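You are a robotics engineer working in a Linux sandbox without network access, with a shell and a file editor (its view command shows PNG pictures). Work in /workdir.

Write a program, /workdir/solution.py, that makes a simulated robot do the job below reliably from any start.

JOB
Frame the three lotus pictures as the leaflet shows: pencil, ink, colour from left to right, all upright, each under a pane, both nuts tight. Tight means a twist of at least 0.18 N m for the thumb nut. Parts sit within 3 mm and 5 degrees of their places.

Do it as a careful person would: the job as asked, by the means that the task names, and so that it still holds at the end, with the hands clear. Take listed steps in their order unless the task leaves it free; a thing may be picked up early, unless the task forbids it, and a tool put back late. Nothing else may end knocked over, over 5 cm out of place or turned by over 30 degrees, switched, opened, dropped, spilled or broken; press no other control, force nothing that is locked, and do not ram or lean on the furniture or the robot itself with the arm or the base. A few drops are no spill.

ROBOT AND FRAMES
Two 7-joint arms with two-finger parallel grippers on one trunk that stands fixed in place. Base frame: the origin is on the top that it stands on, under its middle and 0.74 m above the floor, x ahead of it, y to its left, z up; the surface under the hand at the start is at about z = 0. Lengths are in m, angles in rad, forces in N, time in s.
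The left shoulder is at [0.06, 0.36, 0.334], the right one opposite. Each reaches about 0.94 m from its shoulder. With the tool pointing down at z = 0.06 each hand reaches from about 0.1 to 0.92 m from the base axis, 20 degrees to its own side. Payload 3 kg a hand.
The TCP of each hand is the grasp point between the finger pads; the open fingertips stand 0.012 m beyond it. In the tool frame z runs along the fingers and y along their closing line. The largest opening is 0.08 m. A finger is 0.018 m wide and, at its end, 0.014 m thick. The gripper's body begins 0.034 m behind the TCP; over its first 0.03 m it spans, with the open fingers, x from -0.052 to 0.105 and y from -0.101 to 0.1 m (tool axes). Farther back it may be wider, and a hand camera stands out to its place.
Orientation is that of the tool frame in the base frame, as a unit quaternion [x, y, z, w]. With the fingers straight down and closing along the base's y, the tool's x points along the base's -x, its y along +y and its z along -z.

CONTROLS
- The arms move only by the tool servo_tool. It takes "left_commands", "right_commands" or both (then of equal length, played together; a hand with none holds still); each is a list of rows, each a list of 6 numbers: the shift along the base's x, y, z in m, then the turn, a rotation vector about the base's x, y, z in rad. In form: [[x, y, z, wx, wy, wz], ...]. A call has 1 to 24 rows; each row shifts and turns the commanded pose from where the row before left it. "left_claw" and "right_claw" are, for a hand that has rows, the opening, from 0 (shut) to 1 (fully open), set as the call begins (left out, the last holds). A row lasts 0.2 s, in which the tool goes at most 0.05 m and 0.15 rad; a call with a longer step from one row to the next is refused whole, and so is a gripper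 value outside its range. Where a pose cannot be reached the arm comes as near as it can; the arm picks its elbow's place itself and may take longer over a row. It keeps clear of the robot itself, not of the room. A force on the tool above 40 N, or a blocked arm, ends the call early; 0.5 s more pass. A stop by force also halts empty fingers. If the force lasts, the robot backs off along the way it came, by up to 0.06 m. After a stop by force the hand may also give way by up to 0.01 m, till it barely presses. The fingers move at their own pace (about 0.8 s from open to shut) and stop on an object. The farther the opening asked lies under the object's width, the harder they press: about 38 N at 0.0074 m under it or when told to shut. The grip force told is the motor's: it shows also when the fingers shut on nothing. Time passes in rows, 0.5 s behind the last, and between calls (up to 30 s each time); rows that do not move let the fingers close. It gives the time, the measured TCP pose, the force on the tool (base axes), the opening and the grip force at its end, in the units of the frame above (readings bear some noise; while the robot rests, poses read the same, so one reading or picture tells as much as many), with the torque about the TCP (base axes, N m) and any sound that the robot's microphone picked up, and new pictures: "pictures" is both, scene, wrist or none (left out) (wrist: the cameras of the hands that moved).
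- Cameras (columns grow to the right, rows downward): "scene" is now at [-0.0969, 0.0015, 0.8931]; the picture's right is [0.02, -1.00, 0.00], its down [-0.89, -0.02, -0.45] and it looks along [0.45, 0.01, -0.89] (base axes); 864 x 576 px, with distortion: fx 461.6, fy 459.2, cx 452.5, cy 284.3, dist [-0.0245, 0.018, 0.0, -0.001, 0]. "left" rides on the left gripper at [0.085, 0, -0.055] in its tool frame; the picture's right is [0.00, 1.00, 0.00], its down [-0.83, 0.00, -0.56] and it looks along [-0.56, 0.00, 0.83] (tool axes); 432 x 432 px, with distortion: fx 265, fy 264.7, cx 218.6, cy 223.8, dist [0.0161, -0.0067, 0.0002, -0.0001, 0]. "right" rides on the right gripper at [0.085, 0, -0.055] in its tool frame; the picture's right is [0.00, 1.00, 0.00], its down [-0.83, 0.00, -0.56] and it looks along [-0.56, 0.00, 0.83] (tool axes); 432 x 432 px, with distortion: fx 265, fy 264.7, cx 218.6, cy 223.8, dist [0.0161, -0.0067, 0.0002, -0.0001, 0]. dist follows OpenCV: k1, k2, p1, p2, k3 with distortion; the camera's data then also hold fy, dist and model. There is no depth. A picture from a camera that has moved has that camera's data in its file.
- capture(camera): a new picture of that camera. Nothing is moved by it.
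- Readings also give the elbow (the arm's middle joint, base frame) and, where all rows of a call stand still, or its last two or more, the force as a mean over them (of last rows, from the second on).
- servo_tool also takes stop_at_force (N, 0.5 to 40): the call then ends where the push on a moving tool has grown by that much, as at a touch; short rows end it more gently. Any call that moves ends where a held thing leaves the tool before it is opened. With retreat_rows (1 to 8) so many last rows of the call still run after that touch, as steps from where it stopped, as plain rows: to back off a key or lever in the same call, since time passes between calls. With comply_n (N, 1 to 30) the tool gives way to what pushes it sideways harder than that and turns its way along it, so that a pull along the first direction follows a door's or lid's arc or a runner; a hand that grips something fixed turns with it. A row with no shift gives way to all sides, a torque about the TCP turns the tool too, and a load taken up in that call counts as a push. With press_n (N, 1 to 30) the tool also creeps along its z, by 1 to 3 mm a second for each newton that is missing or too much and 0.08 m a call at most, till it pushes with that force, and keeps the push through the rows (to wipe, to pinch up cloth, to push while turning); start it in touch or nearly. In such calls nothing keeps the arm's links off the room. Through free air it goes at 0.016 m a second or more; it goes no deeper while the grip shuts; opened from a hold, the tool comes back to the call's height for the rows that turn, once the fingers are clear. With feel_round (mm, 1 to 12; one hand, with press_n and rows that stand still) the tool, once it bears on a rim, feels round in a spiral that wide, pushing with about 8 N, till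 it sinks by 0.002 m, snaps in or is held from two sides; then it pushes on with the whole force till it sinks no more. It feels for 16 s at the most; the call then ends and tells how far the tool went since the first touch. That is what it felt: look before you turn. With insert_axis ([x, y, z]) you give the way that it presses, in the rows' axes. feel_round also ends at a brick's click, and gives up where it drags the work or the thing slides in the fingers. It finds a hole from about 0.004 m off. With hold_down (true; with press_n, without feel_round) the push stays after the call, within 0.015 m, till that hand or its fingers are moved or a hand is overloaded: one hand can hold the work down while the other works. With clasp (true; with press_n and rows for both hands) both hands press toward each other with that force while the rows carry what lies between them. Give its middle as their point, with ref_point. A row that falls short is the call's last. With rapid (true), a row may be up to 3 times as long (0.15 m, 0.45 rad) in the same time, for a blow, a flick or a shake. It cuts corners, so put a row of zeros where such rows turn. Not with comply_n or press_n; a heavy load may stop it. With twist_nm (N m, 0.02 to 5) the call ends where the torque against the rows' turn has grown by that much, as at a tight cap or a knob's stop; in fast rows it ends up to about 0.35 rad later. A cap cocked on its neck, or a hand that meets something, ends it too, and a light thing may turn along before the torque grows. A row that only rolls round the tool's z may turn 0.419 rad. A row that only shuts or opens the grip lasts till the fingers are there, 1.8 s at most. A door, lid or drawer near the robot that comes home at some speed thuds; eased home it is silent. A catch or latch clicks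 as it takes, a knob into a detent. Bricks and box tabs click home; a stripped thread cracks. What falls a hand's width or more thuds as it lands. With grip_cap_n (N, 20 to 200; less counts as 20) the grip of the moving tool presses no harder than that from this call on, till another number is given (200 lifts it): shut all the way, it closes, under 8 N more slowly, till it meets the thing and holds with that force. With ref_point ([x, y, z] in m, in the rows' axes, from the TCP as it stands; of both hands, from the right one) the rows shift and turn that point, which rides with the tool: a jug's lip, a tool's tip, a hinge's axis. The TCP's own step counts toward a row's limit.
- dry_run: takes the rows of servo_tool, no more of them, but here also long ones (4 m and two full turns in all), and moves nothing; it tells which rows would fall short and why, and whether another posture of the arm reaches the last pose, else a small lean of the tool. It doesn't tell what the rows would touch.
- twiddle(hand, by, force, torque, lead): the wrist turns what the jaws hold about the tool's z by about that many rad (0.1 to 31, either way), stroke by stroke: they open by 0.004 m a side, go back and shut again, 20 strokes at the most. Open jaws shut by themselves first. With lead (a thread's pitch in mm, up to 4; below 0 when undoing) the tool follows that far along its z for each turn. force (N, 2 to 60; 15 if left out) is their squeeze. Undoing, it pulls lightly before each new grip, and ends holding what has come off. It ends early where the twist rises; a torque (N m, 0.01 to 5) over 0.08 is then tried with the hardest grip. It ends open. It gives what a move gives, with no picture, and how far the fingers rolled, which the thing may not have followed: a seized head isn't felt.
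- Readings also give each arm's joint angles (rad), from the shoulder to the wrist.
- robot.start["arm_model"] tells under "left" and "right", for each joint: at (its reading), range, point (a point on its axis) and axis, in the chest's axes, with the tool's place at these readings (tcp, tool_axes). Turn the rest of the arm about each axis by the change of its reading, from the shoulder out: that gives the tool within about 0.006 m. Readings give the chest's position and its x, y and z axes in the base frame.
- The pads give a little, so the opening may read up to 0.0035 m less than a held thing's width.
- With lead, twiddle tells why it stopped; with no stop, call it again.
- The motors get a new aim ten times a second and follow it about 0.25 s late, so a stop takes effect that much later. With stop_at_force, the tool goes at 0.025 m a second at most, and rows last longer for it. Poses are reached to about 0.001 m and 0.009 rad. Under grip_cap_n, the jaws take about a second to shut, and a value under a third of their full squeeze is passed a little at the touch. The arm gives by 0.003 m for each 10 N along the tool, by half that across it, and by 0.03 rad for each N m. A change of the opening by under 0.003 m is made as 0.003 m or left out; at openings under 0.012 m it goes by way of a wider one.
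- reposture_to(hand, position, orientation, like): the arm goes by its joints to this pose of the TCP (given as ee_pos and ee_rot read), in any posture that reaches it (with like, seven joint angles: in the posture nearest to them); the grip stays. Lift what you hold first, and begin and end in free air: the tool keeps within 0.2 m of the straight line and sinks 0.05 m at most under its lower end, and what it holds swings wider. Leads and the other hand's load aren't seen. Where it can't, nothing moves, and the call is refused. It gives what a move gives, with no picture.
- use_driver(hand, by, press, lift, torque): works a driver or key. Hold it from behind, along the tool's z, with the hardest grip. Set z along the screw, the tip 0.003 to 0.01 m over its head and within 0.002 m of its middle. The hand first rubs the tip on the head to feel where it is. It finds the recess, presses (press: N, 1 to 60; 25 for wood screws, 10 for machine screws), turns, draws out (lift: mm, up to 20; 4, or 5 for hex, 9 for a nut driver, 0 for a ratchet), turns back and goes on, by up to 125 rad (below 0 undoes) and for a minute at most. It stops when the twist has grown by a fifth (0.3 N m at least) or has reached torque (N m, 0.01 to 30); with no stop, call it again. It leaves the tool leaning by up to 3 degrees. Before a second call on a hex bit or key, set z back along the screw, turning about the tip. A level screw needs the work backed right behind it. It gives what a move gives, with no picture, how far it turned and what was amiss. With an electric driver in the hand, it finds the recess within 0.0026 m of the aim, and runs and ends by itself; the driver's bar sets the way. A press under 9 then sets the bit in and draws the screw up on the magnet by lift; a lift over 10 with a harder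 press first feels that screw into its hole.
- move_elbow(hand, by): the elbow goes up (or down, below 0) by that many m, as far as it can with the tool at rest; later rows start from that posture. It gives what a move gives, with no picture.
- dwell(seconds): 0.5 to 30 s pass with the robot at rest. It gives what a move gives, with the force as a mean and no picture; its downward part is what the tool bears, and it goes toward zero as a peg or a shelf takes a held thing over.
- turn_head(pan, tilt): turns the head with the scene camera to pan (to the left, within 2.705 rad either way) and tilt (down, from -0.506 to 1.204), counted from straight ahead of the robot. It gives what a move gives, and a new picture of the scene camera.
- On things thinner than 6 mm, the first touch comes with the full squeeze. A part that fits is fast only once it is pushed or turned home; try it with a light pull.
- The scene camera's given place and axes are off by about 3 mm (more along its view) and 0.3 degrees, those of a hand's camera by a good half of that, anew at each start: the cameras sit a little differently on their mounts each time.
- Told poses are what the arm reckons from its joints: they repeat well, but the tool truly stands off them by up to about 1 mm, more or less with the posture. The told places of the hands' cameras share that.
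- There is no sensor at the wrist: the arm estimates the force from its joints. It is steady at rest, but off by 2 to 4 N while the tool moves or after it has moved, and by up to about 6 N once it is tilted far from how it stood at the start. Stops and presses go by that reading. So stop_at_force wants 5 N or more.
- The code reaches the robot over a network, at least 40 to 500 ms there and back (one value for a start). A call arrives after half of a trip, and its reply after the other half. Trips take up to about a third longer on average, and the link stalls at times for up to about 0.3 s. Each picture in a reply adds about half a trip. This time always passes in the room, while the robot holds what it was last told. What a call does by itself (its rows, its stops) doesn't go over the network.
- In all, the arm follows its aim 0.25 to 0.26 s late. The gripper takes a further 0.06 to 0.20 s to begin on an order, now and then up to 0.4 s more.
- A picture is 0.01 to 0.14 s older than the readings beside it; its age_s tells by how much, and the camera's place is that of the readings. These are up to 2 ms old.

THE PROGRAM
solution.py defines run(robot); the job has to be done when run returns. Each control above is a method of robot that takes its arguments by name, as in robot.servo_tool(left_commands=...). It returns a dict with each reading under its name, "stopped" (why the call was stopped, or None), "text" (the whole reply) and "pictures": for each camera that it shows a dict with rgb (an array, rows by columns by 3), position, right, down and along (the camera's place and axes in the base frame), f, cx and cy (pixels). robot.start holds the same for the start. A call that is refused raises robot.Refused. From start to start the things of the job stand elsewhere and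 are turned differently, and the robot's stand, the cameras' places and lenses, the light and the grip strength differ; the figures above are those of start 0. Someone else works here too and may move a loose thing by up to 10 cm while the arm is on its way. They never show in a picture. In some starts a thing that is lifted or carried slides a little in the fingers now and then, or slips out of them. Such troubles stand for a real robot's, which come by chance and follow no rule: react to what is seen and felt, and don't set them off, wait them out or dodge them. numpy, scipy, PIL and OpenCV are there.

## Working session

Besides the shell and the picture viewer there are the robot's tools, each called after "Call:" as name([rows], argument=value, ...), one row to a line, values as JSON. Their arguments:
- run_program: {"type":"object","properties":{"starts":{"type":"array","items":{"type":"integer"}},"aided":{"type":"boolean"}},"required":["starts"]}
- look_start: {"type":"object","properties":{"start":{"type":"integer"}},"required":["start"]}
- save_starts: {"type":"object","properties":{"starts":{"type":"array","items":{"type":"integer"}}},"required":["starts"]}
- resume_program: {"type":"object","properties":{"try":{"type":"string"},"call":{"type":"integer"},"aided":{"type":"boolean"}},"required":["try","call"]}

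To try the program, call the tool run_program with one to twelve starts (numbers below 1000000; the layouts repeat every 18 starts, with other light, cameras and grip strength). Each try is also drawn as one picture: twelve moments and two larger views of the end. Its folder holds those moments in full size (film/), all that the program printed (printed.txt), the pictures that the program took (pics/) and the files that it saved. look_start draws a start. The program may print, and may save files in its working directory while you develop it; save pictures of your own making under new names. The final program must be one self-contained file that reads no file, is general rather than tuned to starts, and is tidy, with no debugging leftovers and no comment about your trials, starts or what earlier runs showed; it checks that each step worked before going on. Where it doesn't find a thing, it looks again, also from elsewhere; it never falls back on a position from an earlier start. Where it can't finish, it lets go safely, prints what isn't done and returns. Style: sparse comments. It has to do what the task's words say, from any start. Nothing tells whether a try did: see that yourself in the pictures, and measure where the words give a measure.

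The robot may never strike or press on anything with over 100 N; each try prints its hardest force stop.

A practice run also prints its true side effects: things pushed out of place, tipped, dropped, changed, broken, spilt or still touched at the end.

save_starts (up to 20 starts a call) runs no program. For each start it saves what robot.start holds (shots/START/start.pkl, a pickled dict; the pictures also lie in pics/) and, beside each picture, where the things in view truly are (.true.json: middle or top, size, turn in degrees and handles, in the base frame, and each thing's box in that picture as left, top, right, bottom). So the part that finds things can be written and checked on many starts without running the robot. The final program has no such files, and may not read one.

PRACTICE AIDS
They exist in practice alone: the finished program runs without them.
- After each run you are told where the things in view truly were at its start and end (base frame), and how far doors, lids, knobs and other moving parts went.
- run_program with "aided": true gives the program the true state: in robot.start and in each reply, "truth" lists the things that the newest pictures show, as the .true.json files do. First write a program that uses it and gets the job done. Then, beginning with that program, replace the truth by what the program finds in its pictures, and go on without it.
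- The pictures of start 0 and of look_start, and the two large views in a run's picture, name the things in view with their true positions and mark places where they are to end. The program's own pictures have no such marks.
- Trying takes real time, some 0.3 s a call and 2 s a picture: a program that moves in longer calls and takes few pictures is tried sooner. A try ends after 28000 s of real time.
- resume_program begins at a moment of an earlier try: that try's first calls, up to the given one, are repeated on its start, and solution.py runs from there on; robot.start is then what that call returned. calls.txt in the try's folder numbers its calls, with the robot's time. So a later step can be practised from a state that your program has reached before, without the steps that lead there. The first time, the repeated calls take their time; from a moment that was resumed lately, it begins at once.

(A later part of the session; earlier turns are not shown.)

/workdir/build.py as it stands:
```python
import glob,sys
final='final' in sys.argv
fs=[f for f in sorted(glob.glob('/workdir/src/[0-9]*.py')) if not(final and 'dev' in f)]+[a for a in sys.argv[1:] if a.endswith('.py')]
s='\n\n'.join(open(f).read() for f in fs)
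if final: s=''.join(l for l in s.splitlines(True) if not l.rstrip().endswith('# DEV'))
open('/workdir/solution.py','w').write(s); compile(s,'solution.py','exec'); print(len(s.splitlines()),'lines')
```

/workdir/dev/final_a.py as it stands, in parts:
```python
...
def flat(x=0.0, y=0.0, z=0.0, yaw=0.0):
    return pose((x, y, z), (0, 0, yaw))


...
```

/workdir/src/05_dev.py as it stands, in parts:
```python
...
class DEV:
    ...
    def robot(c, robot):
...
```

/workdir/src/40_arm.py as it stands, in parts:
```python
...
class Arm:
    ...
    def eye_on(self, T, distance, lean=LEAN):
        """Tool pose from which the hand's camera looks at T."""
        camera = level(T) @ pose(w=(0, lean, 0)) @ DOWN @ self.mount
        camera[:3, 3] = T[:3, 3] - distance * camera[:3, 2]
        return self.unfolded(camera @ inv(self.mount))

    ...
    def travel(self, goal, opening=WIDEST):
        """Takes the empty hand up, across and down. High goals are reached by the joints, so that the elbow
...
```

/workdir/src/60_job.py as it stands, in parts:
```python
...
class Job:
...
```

View /workdir/runs/065_start114/film.png

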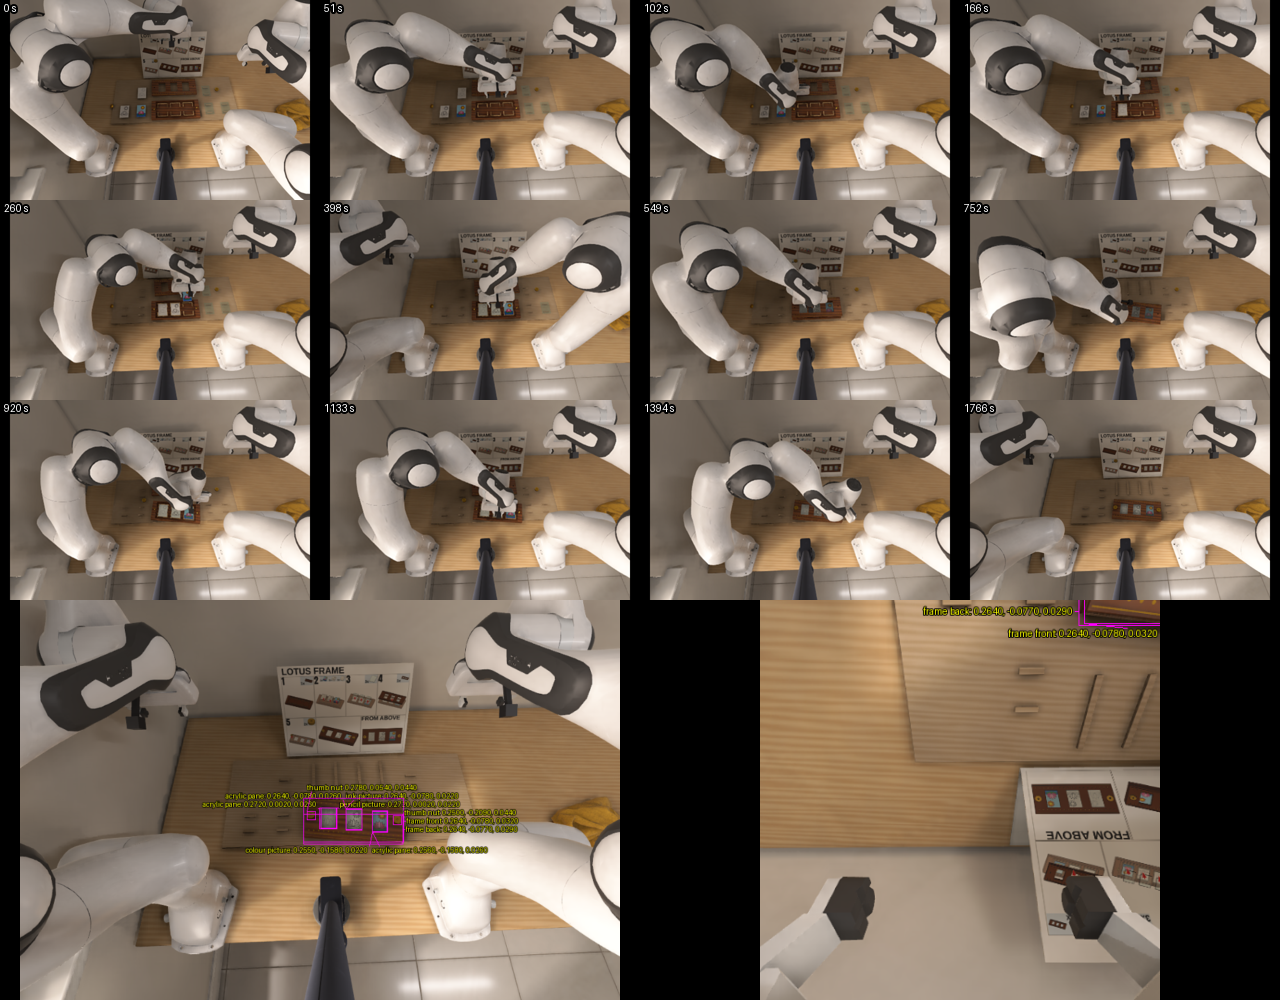

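```bash
cd /workdir && cp solution.py dev/final_b.py && md5sum solution.py && tail -5 solution.py
```

```text
fe6e3cb30e79d527c84a1839ac0bf99b  solution.py
        print("Not done: " + ", ".join(left) if left else "The pictures are framed.")


def run(robot):
    Job(robot).run()
```

Call:
run_program(starts=[121,122,123,124,125,126,127,128,129,130,131,132])

```text
start 121: the program ran to its end; ended at 1081 s after 473 calls; force stops 0; side effects: none; picture: runs/066_start121/film.png
truly, at the start (base frame, m): frame back middle [0.266, -0.063, 0.029], turned -90.0 degrees; pencil picture middle [0.396, 0.152, 0.017], turned -90.0 degrees; acrylic pane middle [0.396, -0.278, 0.017], turned -90.0 degrees; ink picture middle [0.266, 0.257, 0.017], turned -90.0 degrees; acrylic pane middle [0.266, -0.383, 0.017], turned -90.0 degrees; colour picture middle [0.266, 0.152, 0.017], turned -90.0 degrees; acrylic pane middle [0.266, -0.278, 0.017], turned -90.0 degrees; frame front middle [0.431, -0.063, 0.02], turned -90.0 degrees; thumb nut middle [0.346, 0.336, 0.015], turned -167.0 degrees; thumb nut middle [0.373, -0.409, 0.015], turned 132.0 degrees; framing leaflet middle [0.631, 0.033, 0.133], turned -89.0 degrees; framing board middle [0.351, -0.063, 0.008], turned -90.0 degrees
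truly, at the end (base frame, m): frame back middle [0.268, -0.057, 0.029], turned -91.0 degrees; pencil picture middle [0.269, 0.023, 0.022], turned -91.0 degrees; acrylic pane middle [0.269, 0.023, 0.026], turned -91.0 degrees; ink picture middle [0.269, -0.057, 0.022], turned -91.0 degrees; acrylic pane middle [0.267, -0.136, 0.026], turned -90.0 degrees; colour picture middle [0.268, -0.136, 0.022], turned -91.0 degrees; acrylic pane middle [0.268, -0.057, 0.026], turned -91.0 degrees; frame front middle [0.268, -0.056, 0.032], turned -91.0 degrees; thumb nut middle [0.27, 0.075, 0.044], turned -171.0 degrees; thumb nut middle [0.266, -0.189, 0.044], turned 131.0 degrees
Setback: the pane slipped out of the fingers
The pictures are framed.

start 122: the program ran to its end; ended at 1104 s after 490 calls; force stops 0; side effects: none; picture: runs/066_start122/film.png
truly, at the start (base frame, m): frame back middle [0.251, 0.075, 0.029], turned -90.0 degrees; pencil picture middle [0.382, 0.29, 0.017], turned -90.0 degrees; acrylic pane middle [0.38, -0.14, 0.017], turned -90.0 degrees; ink picture middle [0.253, 0.395, 0.017], turned -90.0 degrees; acrylic pane middle [0.25, -0.245, 0.017], turned -90.0 degrees; colour picture middle [0.252, 0.29, 0.017], turned -90.0 degrees; acrylic pane middle [0.25, -0.14, 0.017], turned -90.0 degrees; frame front middle [0.416, 0.075, 0.02], turned -90.0 degrees; thumb nut middle [0.34, 0.381, 0.015], turned -155.0 degrees; thumb nut middle [0.419, -0.199, 0.015], turned -176.0 degrees; framing leaflet middle [0.626, 0.111, 0.133], turned -88.0 degrees; framing board middle [0.336, 0.075, 0.008], turned -90.0 degrees
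truly, at the end (base frame, m): frame back middle [0.251, 0.073, 0.029], turned -91.0 degrees; pencil picture middle [0.253, 0.154, 0.022], turned -91.0 degrees; acrylic pane middle [0.253, 0.153, 0.026], turned -91.0 degrees; ink picture middle [0.252, 0.074, 0.022], turned -91.0 degrees; acrylic pane middle [0.25, -0.007, 0.026], turned -91.0 degrees; colour picture middle [0.25, -0.006, 0.022], turned -91.0 degrees; acrylic pane middle [0.252, 0.073, 0.026], turned -91.0 degrees; frame front middle [0.252, 0.073, 0.032], turned -91.0 degrees; thumb nut middle [0.254, 0.205, 0.044], turned -174.0 degrees; thumb nut middle [0.249, -0.059, 0.044], turned 168.0 degrees; framing leaflet middle [0.626, 0.111, 0.133], turned -88.0 degrees
Setback: the grip missed the nut
The pictures are framed.

start 123: the program ran to its end; ended at 1476 s after 595 calls; force stops 0; side effects: none; picture: runs/066_start123/film.png
truly, at the start (base frame, m): frame back middle [0.224, 0.036, 0.029], turned -108.0 degrees; pencil picture middle [0.387, 0.244, 0.017], turned -90.0 degrees; acrylic pane middle [0.39, -0.186, 0.017], turned -90.0 degrees; ink picture middle [0.257, 0.348, 0.017], turned -90.0 degrees; acrylic pane middle [0.261, -0.292, 0.017], turned -90.0 degrees; colour picture middle [0.257, 0.243, 0.017], turned -90.0 degrees; acrylic pane middle [0.26, -0.187, 0.017], turned -90.0 degrees; frame front middle [0.424, 0.029, 0.02], turned -90.0 degrees; thumb nut middle [0.337, 0.346, 0.015], turned 49.0 degrees; thumb nut middle [0.429, -0.278, 0.015], turned 143.0 degrees; framing leaflet middle [0.625, 0.032, 0.133], turned -90.0 degrees; framing board middle [0.344, 0.028, 0.008], turned -90.0 degrees
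truly, at the end (base frame, m): frame back middle [0.248, 0.029, 0.029], turned -85.0 degrees; pencil picture middle [0.24, 0.109, 0.022], turned -85.0 degrees; acrylic pane middle [0.24, 0.109, 0.025], turned -85.0 degrees; ink picture middle [0.247, 0.029, 0.022], turned -85.0 degrees; acrylic pane middle [0.254, -0.051, 0.026], turned -85.0 degrees; colour picture middle [0.255, -0.051, 0.022], turned -85.0 degrees; acrylic pane middle [0.247, 0.028, 0.026], turned -85.0 degrees; frame front middle [0.248, 0.029, 0.032], turned -85.0 degrees; thumb nut middle [0.237, 0.16, 0.044], turned 50.0 degrees; thumb nut middle [0.259, -0.103, 0.044], turned 124.0 degrees
Setback: the picture slipped out of the fingers
Setback: the picture slipped out of the fingers
Setback: the picture sits badly in the hand
Setback: the pane slipped out of the fingers
Setback: the nut slipped out of the fingers
Setback: the nut slipped out of the fingers
Setback: the nut is not where it was
The pictures are framed.

start 124: the program ran to its end; ended at 1152 s after 466 calls; force stops 0; side effects: none; picture: runs/066_start124/film.png
truly, at the start (base frame, m): frame back middle [0.235, 0.037, 0.029], turned -90.0 degrees; pencil picture middle [0.367, 0.25, 0.017], turned -90.0 degrees; acrylic pane middle [0.363, -0.18, 0.017], turned -90.0 degrees; ink picture middle [0.237, 0.357, 0.017], turned -90.0 degrees; acrylic pane middle [0.232, -0.283, 0.017], turned -90.0 degrees; colour picture middle [0.237, 0.252, 0.017], turned -90.0 degrees; acrylic pane middle [0.233, -0.178, 0.017], turned -90.0 degrees; frame front middle [0.4, 0.035, 0.02], turned -90.0 degrees; thumb nut middle [0.333, 0.422, 0.015], turned -63.0 degrees; thumb nut middle [0.32, -0.296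, 0.015], turned -153.0 degrees; framing leaflet middle [0.608, 0.049, 0.133], turned -91.0 degrees; framing board middle [0.32, 0.036, 0.008], turned -90.0 degrees
truly, at the end (base frame, m): frame back middle [0.235, 0.03, 0.029], turned -91.0 degrees; pencil picture middle [0.238, 0.11, 0.022], turned -91.0 degrees; acrylic pane middle [0.237, 0.111, 0.026], turned -91.0 degrees; ink picture middle [0.236, 0.03, 0.022], turned -91.0 degrees; acrylic pane middle [0.234, -0.05, 0.026], turned -91.0 degrees; colour picture middle [0.234, -0.05, 0.022], turned -91.0 degrees; acrylic pane middle [0.236, 0.03, 0.026], turned -91.0 degrees; frame front middle [0.235, 0.03, 0.032], turned -91.0 degrees; thumb nut middle [0.238, 0.162, 0.044], turned -80.0 degrees; thumb nut middle [0.232, -0.102, 0.044], turned -167.0 degrees
The pictures are framed.

start 125: the program ran to its end; ended at 1259 s after 514 calls; force stops 0; side effects: none; picture: runs/066_start125/film.png
truly, at the start (base frame, m): frame back middle [0.245, 0.026, 0.029], turned -91.0 degrees; pencil picture middle [0.377, 0.24, 0.017], turned -91.0 degrees; acrylic pane middle [0.373, -0.19, 0.017], turned -91.0 degrees; ink picture middle [0.248, 0.346, 0.017], turned -91.0 degrees; acrylic pane middle [0.242, -0.294, 0.017], turned -91.0 degrees; colour picture middle [0.247, 0.241, 0.017], turned -91.0 degrees; acrylic pane middle [0.243, -0.189, 0.017], turned -91.0 degrees; frame front middle [0.41, 0.025, 0.02], turned -91.0 degrees; thumb nut middle [0.316, 0.411, 0.015], turned -121.0 degrees; thumb nut middle [0.332, -0.281, 0.015], turned -134.0 degrees; framing leaflet middle [0.63, 0.049, 0.133], turned -89.0 degrees; framing board middle [0.33, 0.026, 0.008],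 turned -91.0 degrees
truly, at the end (base frame, m): frame back middle [0.245, 0.024, 0.029], turned -91.0 degrees; pencil picture middle [0.247, 0.104, 0.022], turned -91.0 degrees; acrylic pane middle [0.247, 0.103, 0.026], turned -91.0 degrees; ink picture middle [0.245, 0.023, 0.022], turned -91.0 degrees; acrylic pane middle [0.243, -0.057, 0.026], turned -91.0 degrees; colour picture middle [0.243, -0.057, 0.022], turned -91.0 degrees; acrylic pane middle [0.245, 0.023, 0.026], turned -91.0 degrees; frame front middle [0.245, 0.024, 0.032], turned -91.0 degrees; thumb nut middle [0.247, 0.156, 0.044], turned -146.0 degrees; thumb nut middle [0.242, -0.108, 0.044], turned -154.0 degrees
Setback: the nut is not where it was
The pictures are framed.

start 126: the program ran to its end; ended at 1162 s after 537 calls; force stops 0; side effects: none; picture: runs/066_start126/film.png
truly, at the start (base frame, m): frame back middle [0.27, 0.03, 0.029], turned -90.0 degrees; pencil picture middle [0.4, 0.245, 0.017], turned -90.0 degrees; acrylic pane middle [0.4, -0.184, 0.017], turned -91.0 degrees; ink picture middle [0.27, 0.35, 0.017], turned -90.0 degrees; acrylic pane middle [0.27, -0.29, 0.017], turned -90.0 degrees; colour picture middle [0.27, 0.245, 0.017], turned -90.0 degrees; acrylic pane middle [0.27, -0.185, 0.017], turned -90.0 degrees; frame front middle [0.434, -0.087, 0.022], turned -97.0 degrees; thumb nut middle [0.373, 0.429, 0.015], turned 157.0 degrees; thumb nut middle [0.321, -0.359, 0.015], turned 127.0 degrees; framing leaflet middle [0.625, 0.03, 0.133], turned -90.0 degrees; framing board middle [0.355, 0.03, 0.008], turned -90.0 degrees
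truly, at the end (base frame, m): frame back middle [0.271, 0.023, 0.029], turned -91.0 degrees; pencil picture middle [0.272, 0.103, 0.022], turned -91.0 degrees; acrylic pane middle [0.272, 0.103, 0.026], turned -91.0 degrees; ink picture middle [0.271, 0.022, 0.022], turned -91.0 degrees; acrylic pane middle [0.271, -0.058, 0.026], turned -91.0 degrees; colour picture middle [0.27, -0.058, 0.022], turned -91.0 degrees; acrylic pane middle [0.271, 0.022, 0.026], turned -91.0 degrees; frame front middle [0.27, 0.023, 0.032], turned -91.0 degrees; thumb nut middle [0.272, 0.155, 0.044], turned 150.0 degrees; thumb nut middle [0.269, -0.109, 0.044], turned 109.0 degrees
Setback: the nut is not where it was
The pictures are framed.

start 127: the program ran to its end; ended at 1047 s after 492 calls; force stops 0; side effects: none; picture: runs/066_start127/film.png
truly, at the start (base frame, m): frame back middle [0.27, 0.03, 0.029], turned -90.0 degrees; pencil picture middle [0.4, 0.245, 0.017], turned -90.0 degrees; acrylic pane middle [0.4, -0.185, 0.017], turned -90.0 degrees; ink picture middle [0.27, 0.35, 0.017], turned -90.0 degrees; acrylic pane middle [0.27, -0.29, 0.017], turned -90.0 degrees; colour picture middle [0.27, 0.245, 0.017], turned -90.0 degrees; acrylic pane middle [0.27, -0.185, 0.017], turned -90.0 degrees; frame front middle [0.432, 0.059, 0.02], turned 85.0 degrees; thumb nut middle [0.352, 0.381, 0.015], turned -78.0 degrees; thumb nut middle [0.437, -0.251, 0.015], turned -25.0 degrees; framing leaflet middle [0.625, 0.03, 0.133], turned -90.0 degrees; framing board middle [0.355, 0.03, 0.008], turned -90.0 degrees
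truly, at the end (base frame, m): frame back middle [0.271, 0.029, 0.029], turned -91.0 degrees; pencil picture middle [0.272, 0.11, 0.022], turned -91.0 degrees; acrylic pane middle [0.272, 0.11, 0.026], turned -91.0 degrees; ink picture middle [0.271, 0.03, 0.022], turned -91.0 degrees; acrylic pane middle [0.27, -0.05, 0.026], turned -91.0 degrees; colour picture middle [0.27, -0.05, 0.022], turned -91.0 degrees; acrylic pane middle [0.271, 0.03, 0.026], turned -91.0 degrees; frame front middle [0.271, 0.029, 0.032], turned 90.0 degrees; thumb nut middle [0.272, 0.161, 0.044], turned -95.0 degrees; thumb nut middle [0.269, -0.103, 0.044], turned -42.0 degrees
Setback: the picture slipped out of the fingers
The pictures are framed.

start 128: the program ran to its end; ended at 1171 s after 573 calls; force stops 0; side effects: none; picture: runs/066_start128/film.png
truly, at the start (base frame, m): frame back middle [0.258, 0.035, 0.029], turned -91.0 degrees; pencil picture middle [0.392, 0.247, 0.017], turned -91.0 degrees; acrylic pane middle [0.384, -0.183, 0.017], turned -91.0 degrees; ink picture middle [0.264, 0.355, 0.017], turned -91.0 degrees; acrylic pane middle [0.252, -0.285, 0.017], turned -91.0 degrees; colour picture middle [0.262, 0.25, 0.017], turned -91.0 degrees; acrylic pane middle [0.254, -0.18, 0.017], turned -91.0 degrees; frame front middle [0.423, 0.032, 0.02], turned -91.0 degrees; thumb nut middle [0.348, 0.38, 0.015], turned 79.0 degrees; thumb nut middle [0.37, -0.326, 0.015], turned 20.0 degrees; framing leaflet middle [0.623, -0.037, 0.133], turned -90.0 degrees; framing board middle [0.343, 0.033, 0.008], turned -91.0 degrees
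truly, at the end (base frame, m): frame back middle [0.258, 0.031, 0.029], turned -92.0 degrees; pencil picture middle [0.261, 0.111, 0.022], turned -92.0 degrees; acrylic pane middle [0.261, 0.111, 0.026], turned -92.0 degrees; ink picture middle [0.259, 0.031, 0.022], turned -92.0 degrees; acrylic pane middle [0.256, -0.049, 0.026], turned -92.0 degrees; colour picture middle [0.256, -0.049, 0.022], turned -92.0 degrees; acrylic pane middle [0.258, 0.031, 0.026], turned -92.0 degrees; frame front middle [0.258, 0.031, 0.032], turned -92.0 degrees; thumb nut middle [0.263, 0.163, 0.044], turned 56.0 degrees; thumb nut middle [0.254, -0.101, 0.044], turned -10.0 degrees
Setback: the picture slipped out of the fingers
Setback: the nut is not where it was
Setback: something is in the way of the nut
Setback: the nut slipped out of the fingers
Setback: the nut slipped out of the fingers
The pictures are framed.

start 129: the program ran to its end; ended at 1149 s after 491 calls; force stops 0; side effects: none; picture: runs/066_start129/film.png
truly, at the start (base frame, m): frame back middle [0.228, 0.048, 0.029], turned 100.0 degrees; pencil picture middle [0.385, 0.245, 0.017], turned -93.0 degrees; acrylic pane middle [0.363, -0.184, 0.017], turned -93.0 degrees; ink picture middle [0.261, 0.357, 0.017], turned -93.0 degrees; acrylic pane middle [0.228, -0.282, 0.017], turned -93.0 degrees; colour picture middle [0.255, 0.252, 0.017], turned -93.0 degrees; acrylic pane middle [0.234, -0.177, 0.017], turned -93.0 degrees; frame front middle [0.409, 0.029, 0.02], turned -93.0 degrees; thumb nut middle [0.411, 0.312, 0.015], turned 83.0 degrees; thumb nut middle [0.389, -0.244, 0.015], turned -9.0 degrees; framing leaflet middle [0.635, 0.019, 0.133], turned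 -90.0 degrees; framing board middle [0.329, 0.033, 0.008], turned -93.0 degrees
truly, at the end (base frame, m): frame back middle [0.243, 0.025, 0.029], turned 85.0 degrees; pencil picture middle [0.251, 0.106, 0.022], turned -95.0 degrees; acrylic pane middle [0.251, 0.105, 0.026], turned -95.0 degrees; ink picture middle [0.244, 0.026, 0.022], turned -95.0 degrees; acrylic pane middle [0.236, -0.054, 0.026], turned -95.0 degrees; colour picture middle [0.237, -0.054, 0.022], turned -95.0 degrees; acrylic pane middle [0.244, 0.025, 0.026], turned -95.0 degrees; frame front middle [0.243, 0.026, 0.032], turned -95.0 degrees; thumb nut middle [0.255, 0.157, 0.044], turned 69.0 degrees; thumb nut middle [0.231, -0.106, 0.044], turned -40.0 degrees
The pictures are framed.

start 130: the program ran to its end; ended at 1099 s after 463 calls; force stops 0; side effects: none; picture: runs/066_start130/film.png
truly, at the start (base frame, m): frame back middle [0.207, 0.066, 0.029], turned 118.0 degrees; pencil picture middle [0.382, 0.287, 0.017], turned -90.0 degrees; acrylic pane middle [0.38, -0.143, 0.017], turned -90.0 degrees; ink picture middle [0.253, 0.393, 0.017], turned -90.0 degrees; acrylic pane middle [0.249, -0.247, 0.017], turned -90.0 degrees; colour picture middle [0.252, 0.288, 0.017], turned -90.0 degrees; acrylic pane middle [0.25, -0.142, 0.017], turned -90.0 degrees; frame front middle [0.416, 0.072, 0.02], turned -90.0 degrees; thumb nut middle [0.36, 0.425, 0.015], turned 107.0 degrees; thumb nut middle [0.404, -0.202, 0.015], turned 153.0 degrees; framing leaflet middle [0.623, 0.098, 0.133], turned -90.0 degrees; framing board middle [0.336, 0.072, 0.008], turned -90.0 degrees
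truly, at the end (base frame, m): frame back middle [0.253, 0.069, 0.029], turned 89.0 degrees; pencil picture middle [0.253, 0.15, 0.022], turned -91.0 degrees; acrylic pane middle [0.253, 0.15, 0.026], turned -90.0 degrees; ink picture middle [0.252, 0.07, 0.022], turned -91.0 degrees; acrylic pane middle [0.252, -0.01, 0.026], turned -90.0 degrees; colour picture middle [0.252, -0.01, 0.022], turned -90.0 degrees; acrylic pane middle [0.253, 0.07, 0.026], turned -91.0 degrees; frame front middle [0.252, 0.069, 0.032], turned -91.0 degrees; thumb nut middle [0.254, 0.201, 0.044], turned 99.0 degrees; thumb nut middle [0.252, -0.063, 0.044], turned 139.0 degrees; framing leaflet middle [0.623, 0.098, 0.133], turned -90.0 degrees
The pictures are framed.

start 131: the program ran to its end; ended at 1145 s after 534 calls; force stops 0; side effects: none; picture: runs/066_start131/film.png
truly, at the start (base frame, m): frame back middle [0.187, 0.049, 0.029], turned -72.0 degrees; pencil picture middle [0.392, 0.245, 0.017], turned -92.0 degrees; acrylic pane middle [0.378, -0.185, 0.017], turned -92.0 degrees; ink picture middle [0.265, 0.354, 0.017], turned -92.0 degrees; acrylic pane middle [0.244, -0.286, 0.017], turned -92.0 degrees; colour picture middle [0.262, 0.249, 0.017], turned -92.0 degrees; acrylic pane middle [0.248, -0.181, 0.017], turned -92.0 degrees; frame front middle [0.42, 0.029, 0.02], turned -92.0 degrees; thumb nut middle [0.324, 0.426, 0.015], turned 93.0 degrees; thumb nut middle [0.392, -0.253, 0.015], turned -30.0 degrees; framing leaflet middle [0.625, 0.03, 0.133], turned -90.0 degrees; framing board middle [0.34, 0.031, 0.008], turned -92.0 degrees
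truly, at the end (base frame, m): frame back middle [0.257, 0.031, 0.029], turned -93.0 degrees; pencil picture middle [0.261, 0.111, 0.022], turned -93.0 degrees; acrylic pane middle [0.261, 0.111, 0.026], turned -94.0 degrees; ink picture middle [0.258, 0.031, 0.022], turned -93.0 degrees; colour picture middle [0.254, -0.048, 0.022], turned -93.0 degrees; acrylic pane middle [0.258, 0.032, 0.025], turned -93.0 degrees; frame front middle [0.258, 0.031, 0.032], turned -93.0 degrees; thumb nut middle [0.264, 0.163, 0.044], turned 65.0 degrees; thumb nut middle [0.25, -0.101, 0.044], turned -43.0 degrees
Setback: the picture slipped out of the fingers
Setback: the picture slipped out of the fingers
Setback: the nut slipped out of the fingers
The pictures are framed.

start 132: the program ran to its end; ended at 1200 s after 490 calls; force stops 0; side effects: none; picture: runs/066_start132/film.png
truly, at the start (base frame, m): frame back middle [0.27, -0.07, 0.029], turned -90.0 degrees; pencil picture middle [0.4, 0.145, 0.017], turned -90.0 degrees; acrylic pane middle [0.4, -0.285, 0.017], turned -90.0 degrees; ink picture middle [0.27, 0.25, 0.017], turned -90.0 degrees; acrylic pane middle [0.27, -0.39, 0.017], turned -90.0 degrees; colour picture middle [0.27, 0.145, 0.017], turned -90.0 degrees; acrylic pane middle [0.27, -0.285, 0.017], turned -90.0 degrees; frame front middle [0.435, -0.07, 0.02], turned -90.0 degrees; thumb nut middle [0.313, 0.337, 0.011], turned 26.0 degrees; thumb nut middle [0.408, -0.36, 0.015], turned 71.0 degrees; framing leaflet middle [0.625, -0.07, 0.133], turned -90.0 degrees; framing board middle [0.355, -0.07, 0.008], turned -90.0 degrees
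truly, at the end (base frame, m): frame back middle [0.272, -0.065, 0.029], turned -90.0 degrees; pencil picture middle [0.273, 0.016, 0.022], turned -90.0 degrees; acrylic pane middle [0.273, 0.016, 0.026], turned -90.0 degrees; ink picture middle [0.272, -0.064, 0.022], turned -90.0 degrees; acrylic pane middle [0.27, -0.144, 0.026], turned -90.0 degrees; colour picture middle [0.271, -0.144, 0.022], turned -91.0 degrees; acrylic pane middle [0.272, -0.064, 0.026], turned -90.0 degrees; frame front middle [0.272, -0.065, 0.032], turned -90.0 degrees; thumb nut middle [0.273, 0.067, 0.044], turned 2.0 degrees; thumb nut middle [0.271, -0.197, 0.044], turned 39.0 degrees
The pictures are framed.
```

View /workdir/runs/066_start131/film.png

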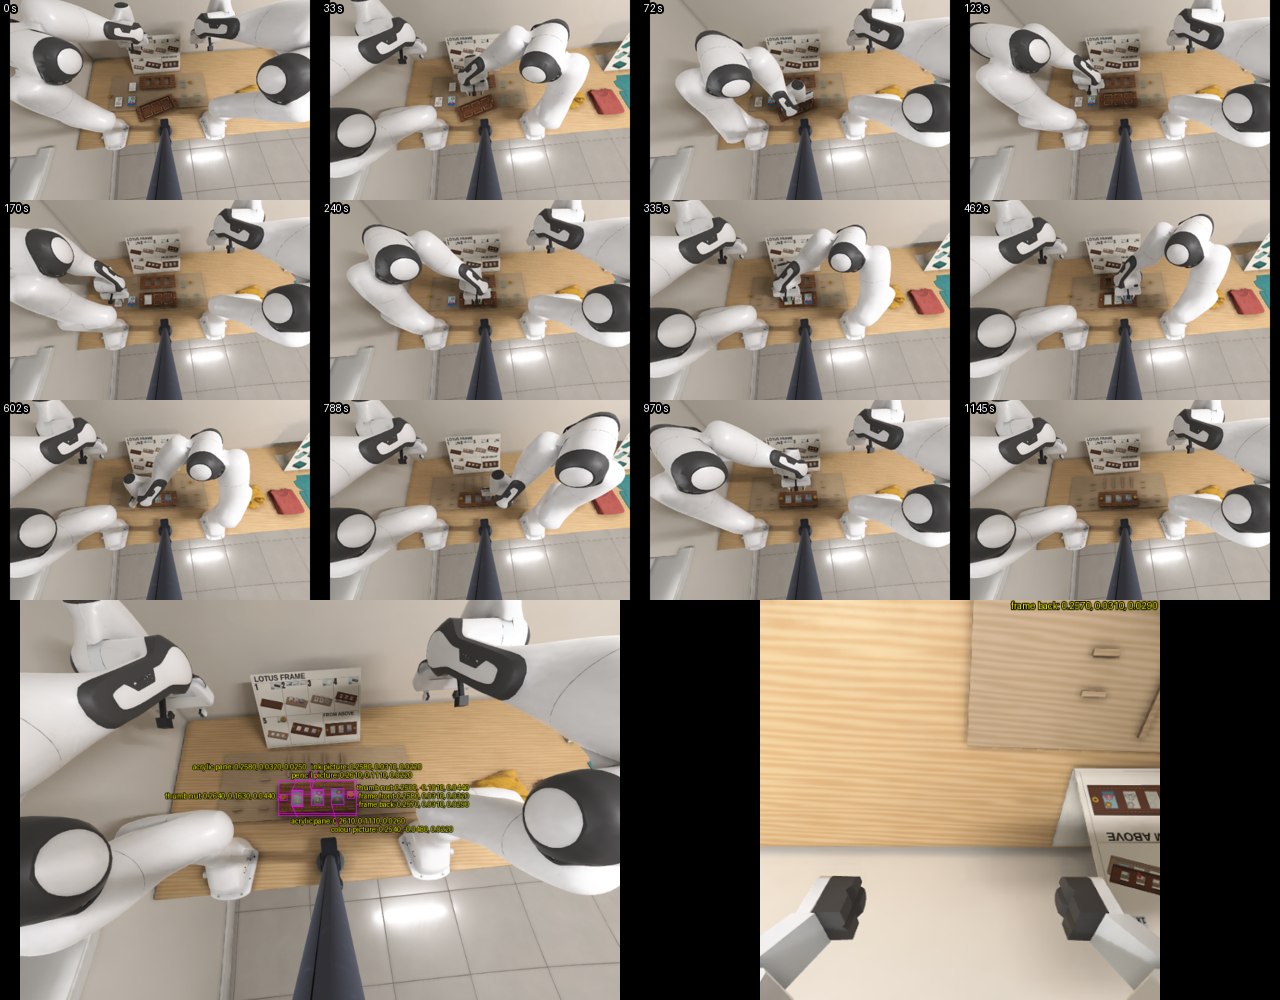

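```bash
cd /workdir/runs/066_start131 && ls . film; ls pics | grep -v json | tr '\n' ' '; ls pics | grep true | head; tail -5 calls.txt | cut -c1-200
```

```text
.:
calls.txt
film
film.png
pics
printed.txt
solution.py

film:
00_0s.png
01_33s.png
02_72s.png
03_123s.png
04_170s.png
05_240s.png
06_335s.png
07_462s.png
08_602s.png
09_788s.png
10_970s.png
11_1145s.png
000_left.png 000_right.png 000_scene.png 010_scene.png 015_right.png 020_right.png 022_right.png 025_right.png 027_right.png 030_right.png 038_left.png 043_left.png 046_left.png 048_left.png 051_left.png 053_left.png 058_left.png 060_left.png 075_left.png 080_left.png 082_left.png 098_left.png 101_left.png 110_left.png 121_left.png 137_left.png 139_left.png 148_left.png 158_left.png 160_left.png 167_left.png 180_left.png 195_left.png 197_left.png 205_left.png 220_left.png 238_right.png 242_right.png 244_right.png 252_right.png 280_right.png 284_right.png 287_right.png 295_right.png 325_right.png 329_right.png 331_right.png 339_right.png 372_left.png 374_left.png 380_left.png 382_left.png 402_left.png 406_left.png 411_left.png 413_left.png 427_left.png 432_right.png 438_right.png 455_right.png 457_right.png 470_left.png 475_right.png 479_right.png 481_right.png 494_right.png 496_right.png 510_right.png 512_right.png 518_right.png 529_right.png 531_right.png 550_left.png 557_right.png 564_left.png 569_right.png 584_left.png 588_left.png 530 1140.1 s servo_tool
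531 1140.3 s capture
532 1141.2 s servo_tool
533 1143.2 s reposture_to
534 1144.6 s servo_tool
```

```bash
cd /workdir && python - <<'E'
import cv2, numpy as np
d='runs/066_start131/pics/'
ims=[cv2.imread(d+n+'.png')[::-1,::-1] for n in ('329_right','339_right','380_left','557_right','569_right','518_right')]
cv2.imwrite('pics/check131.png',np.vstack([np.hstack(ims[:3]),np.hstack(ims[3:])]))
E
cat > dev/x_endcheck.py <<'E'
def run(robot):
    robot.start['pictures'] = {c: robot.capture(camera=c)['pictures'][c] for c in ('left', 'right')}
    arm = Job(robot).arms[1]
    arm.travel(arm.eye_on(flat(0.26, 0.0, 0.03), 0.22))
    for t in robot.capture(camera='right')['truth']:
        print(str({k: v for k, v in t.items() if k not in ('box', 'size', 'handles')})[:160] if isinstance(t, dict) else t)
E
python build.py final dev/x_endcheck.py
```

```text
1490 lines
```

Call:
resume_program(try="066_start131", call=534, aided=true)

```text
start 131: the program ran to its end; ended at 1150 s after 6 calls; force stops 0; side effects: none; picture: runs/067_start131/film.png
truly, at the start (base frame, m): frame back middle [0.187, 0.049, 0.029], turned -72.0 degrees; pencil picture middle [0.392, 0.245, 0.017], turned -92.0 degrees; acrylic pane middle [0.378, -0.185, 0.017], turned -92.0 degrees; ink picture middle [0.265, 0.354, 0.017], turned -92.0 degrees; acrylic pane middle [0.244, -0.286, 0.017], turned -92.0 degrees; colour picture middle [0.262, 0.249, 0.017], turned -92.0 degrees; acrylic pane middle [0.248, -0.181, 0.017], turned -92.0 degrees; frame front middle [0.42, 0.029, 0.02], turned -92.0 degrees; thumb nut middle [0.324, 0.426, 0.015], turned 93.0 degrees; thumb nut middle [0.392, -0.253, 0.015], turned -30.0 degrees; framing leaflet middle [0.625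, 0.03, 0.133], turned -90.0 degrees; framing board middle [0.34, 0.031, 0.008], turned -92.0 degrees
truly, at the end (base frame, m): frame back middle [0.257, 0.031, 0.029], turned -93.0 degrees; pencil picture middle [0.261, 0.111, 0.022], turned -93.0 degrees; acrylic pane middle [0.261, 0.111, 0.026], turned -94.0 degrees; ink picture middle [0.258, 0.031, 0.022], turned -93.0 degrees; acrylic pane middle [0.254, -0.048, 0.026], turned -93.0 degrees; colour picture middle [0.254, -0.048, 0.022], turned -93.0 degrees; acrylic pane middle [0.258, 0.032, 0.025], turned -93.0 degrees; frame front middle [0.258, 0.031, 0.032], turned -93.0 degrees; thumb nut middle [0.264, 0.163, 0.044], turned 65.0 degrees; thumb nut middle [0.25, -0.101, 0.044], turned -43.0 degrees; framing board middle [0.34, 0.031, 0.008], turned -92.0 degrees; framing leaflet middle [0.625, 0.03, 0.133], turned -90.0 degrees
{'name': 'frame back', 'centre': [0.257, 0.031, 0.029], 'yaw': -93.0, 'tilt': 0, 'foot_top_z': [0.008, 0.049]}
{'name': 'pencil picture', 'centre': [0.261, 0.111, 0.022], 'yaw': -93.0, 'tilt': 0, 'foot_top_z': [0.02, 0.024]}
{'name': 'acrylic pane', 'centre': [0.261, 0.111, 0.026], 'yaw': -94.0, 'tilt': 0, 'foot_top_z': [0.024, 0.027]}
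{'name': 'ink picture', 'centre': [0.258, 0.031, 0.022], 'yaw': -93.0, 'tilt': 0, 'foot_top_z': [0.02, 0.024]}
{'name': 'acrylic pane', 'centre': [0.254, -0.048, 0.026], 'yaw': -93.0, 'tilt': 0, 'foot_top_z': [0.024, 0.027]}
{'name': 'colour picture', 'centre': [0.254, -0.048, 0.022], 'yaw': -93.0, 'tilt': 0, 'foot_top_z': [0.02, 0.024]}
{'name': 'acrylic pane', 'centre': [0.258, 0.032, 0.025], 'yaw': -93.0, 'tilt': 0, 'foot_top_z': [0.024, 0.027]}
{'name': 'frame front', 'centre': [0.258, 0.031, 0.032], 'yaw': -93.0, 'tilt': 0, 'foot_top_z': [0.027, 0.037]}
{'name': 'thumb nut', 'centre': [0.264, 0.163, 0.044], 'yaw': 65.0, 'tilt': 0, 'foot_top_z': [0.037, 0.05]}
{'name': 'thumb nut', 'centre': [0.25, -0.101, 0.044], 'yaw': -43.0, 'tilt': 0, 'foot_top_z': [0.037, 0.05]}
{'name': 'framing board', 'centre': [0.34, 0.031, 0.008], 'yaw': -92.0, 'tilt': 0, 'foot_top_z': [0.0, 0.015]}
{'name': 'framing leaflet', 'centre': [0.625, 0.03, 0.133], 'yaw': -90.0, 'tilt': 0, 'foot_top_z': [0.0, 0.265]}
```

```bash
cd /workdir && cp dev/final_b.py solution.py && md5sum solution.py runs/066_start131/solution.py
```

```text
fe6e3cb30e79d527c84a1839ac0bf99b  solution.py
fe6e3cb30e79d527c84a1839ac0bf99b  runs/066_start131/solution.py
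```

View /workdir/pics/check131.png

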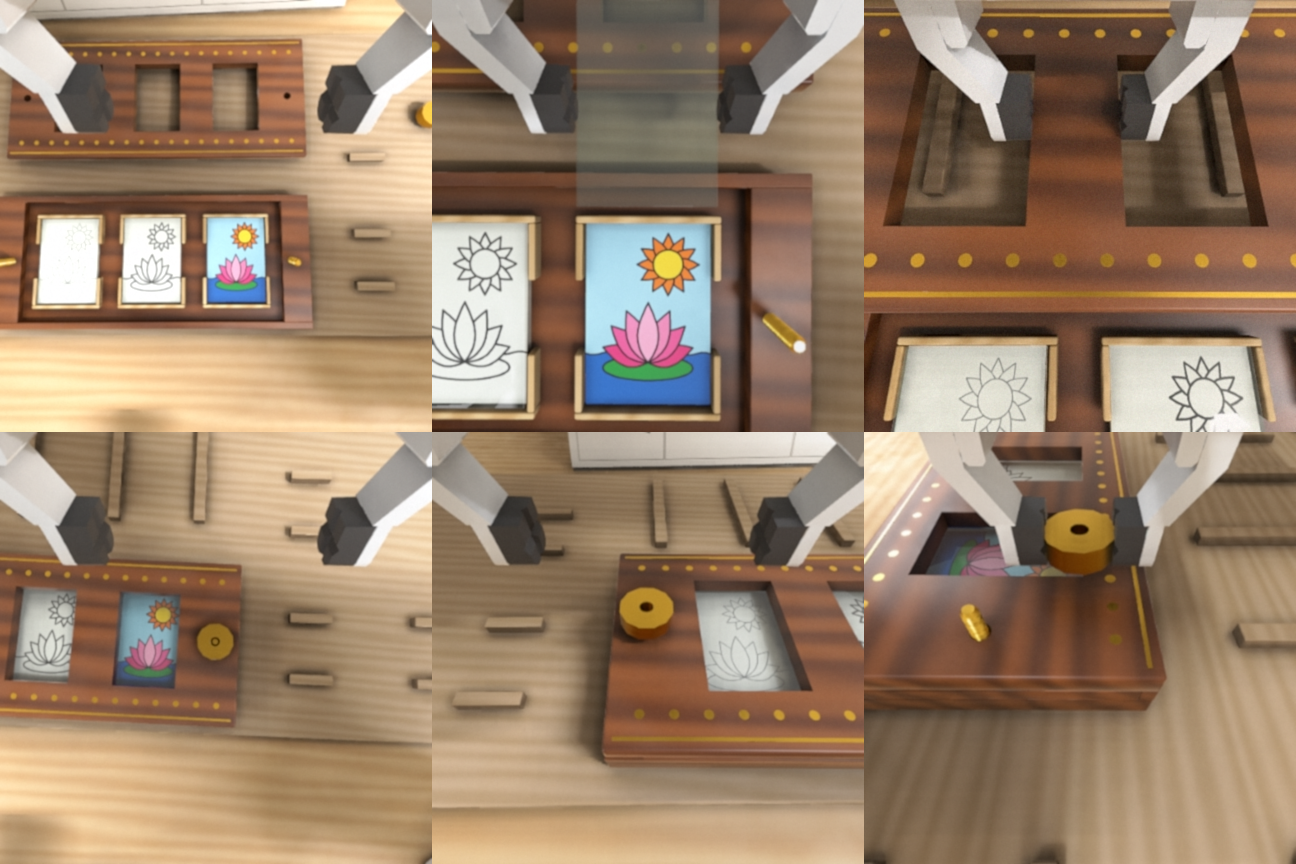

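```bash
cd /workdir && grep twiddle runs/066_start131/calls.txt | cut -c1-220; echo; for d in runs/066_start*; do echo -n "$(basename $d) slips $(grep -c slipped $d/printed.txt); "; done; echo; cat runs/066_start*/printed.txt | sort | uniq -c | sort -rn; echo; grep -h "fingers rolled" runs/064_start*/log.txt runs/065_start*/log.txt | grep -i twist | sed 's/.*strokes: [0-9]*//' | sort | uniq -c | sort -rn | head; cmp solution.py dev/final_b.py && echo "solution.py is the tested final build"
```

```text
412 671.4 s twiddle
483 858.1 s twiddle
485 921.4 s twiddle
487 959.3 s twiddle
517 1066.0 s twiddle
519 1125.2 s twiddle

066_start121 slips 1; 066_start122 slips 0; 066_start123 slips 5; 066_start124 slips 0; 066_start125 slips 0; 066_start126 slips 0; 066_start127 slips 1; 066_start128 slips 3; 066_start129 slips 0; 066_start130 slips 0; 066_start131 slips 3; 066_start132 slips 0; 
     12 The pictures are framed.
      6 Setback: the picture slipped out of the fingers
      5 Setback: the nut slipped out of the fingers
      4 Setback: the nut is not where it was
      2 Setback: the pane slipped out of the fingers
      1 Setback: the picture sits badly in the hand
      1 Setback: the grip missed the nut
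      1 Setback: something is in the way of the nut

     24 ', 'stopped: the twist at the wrist rose to the torque asked for']
solution.py is the tested final build
```

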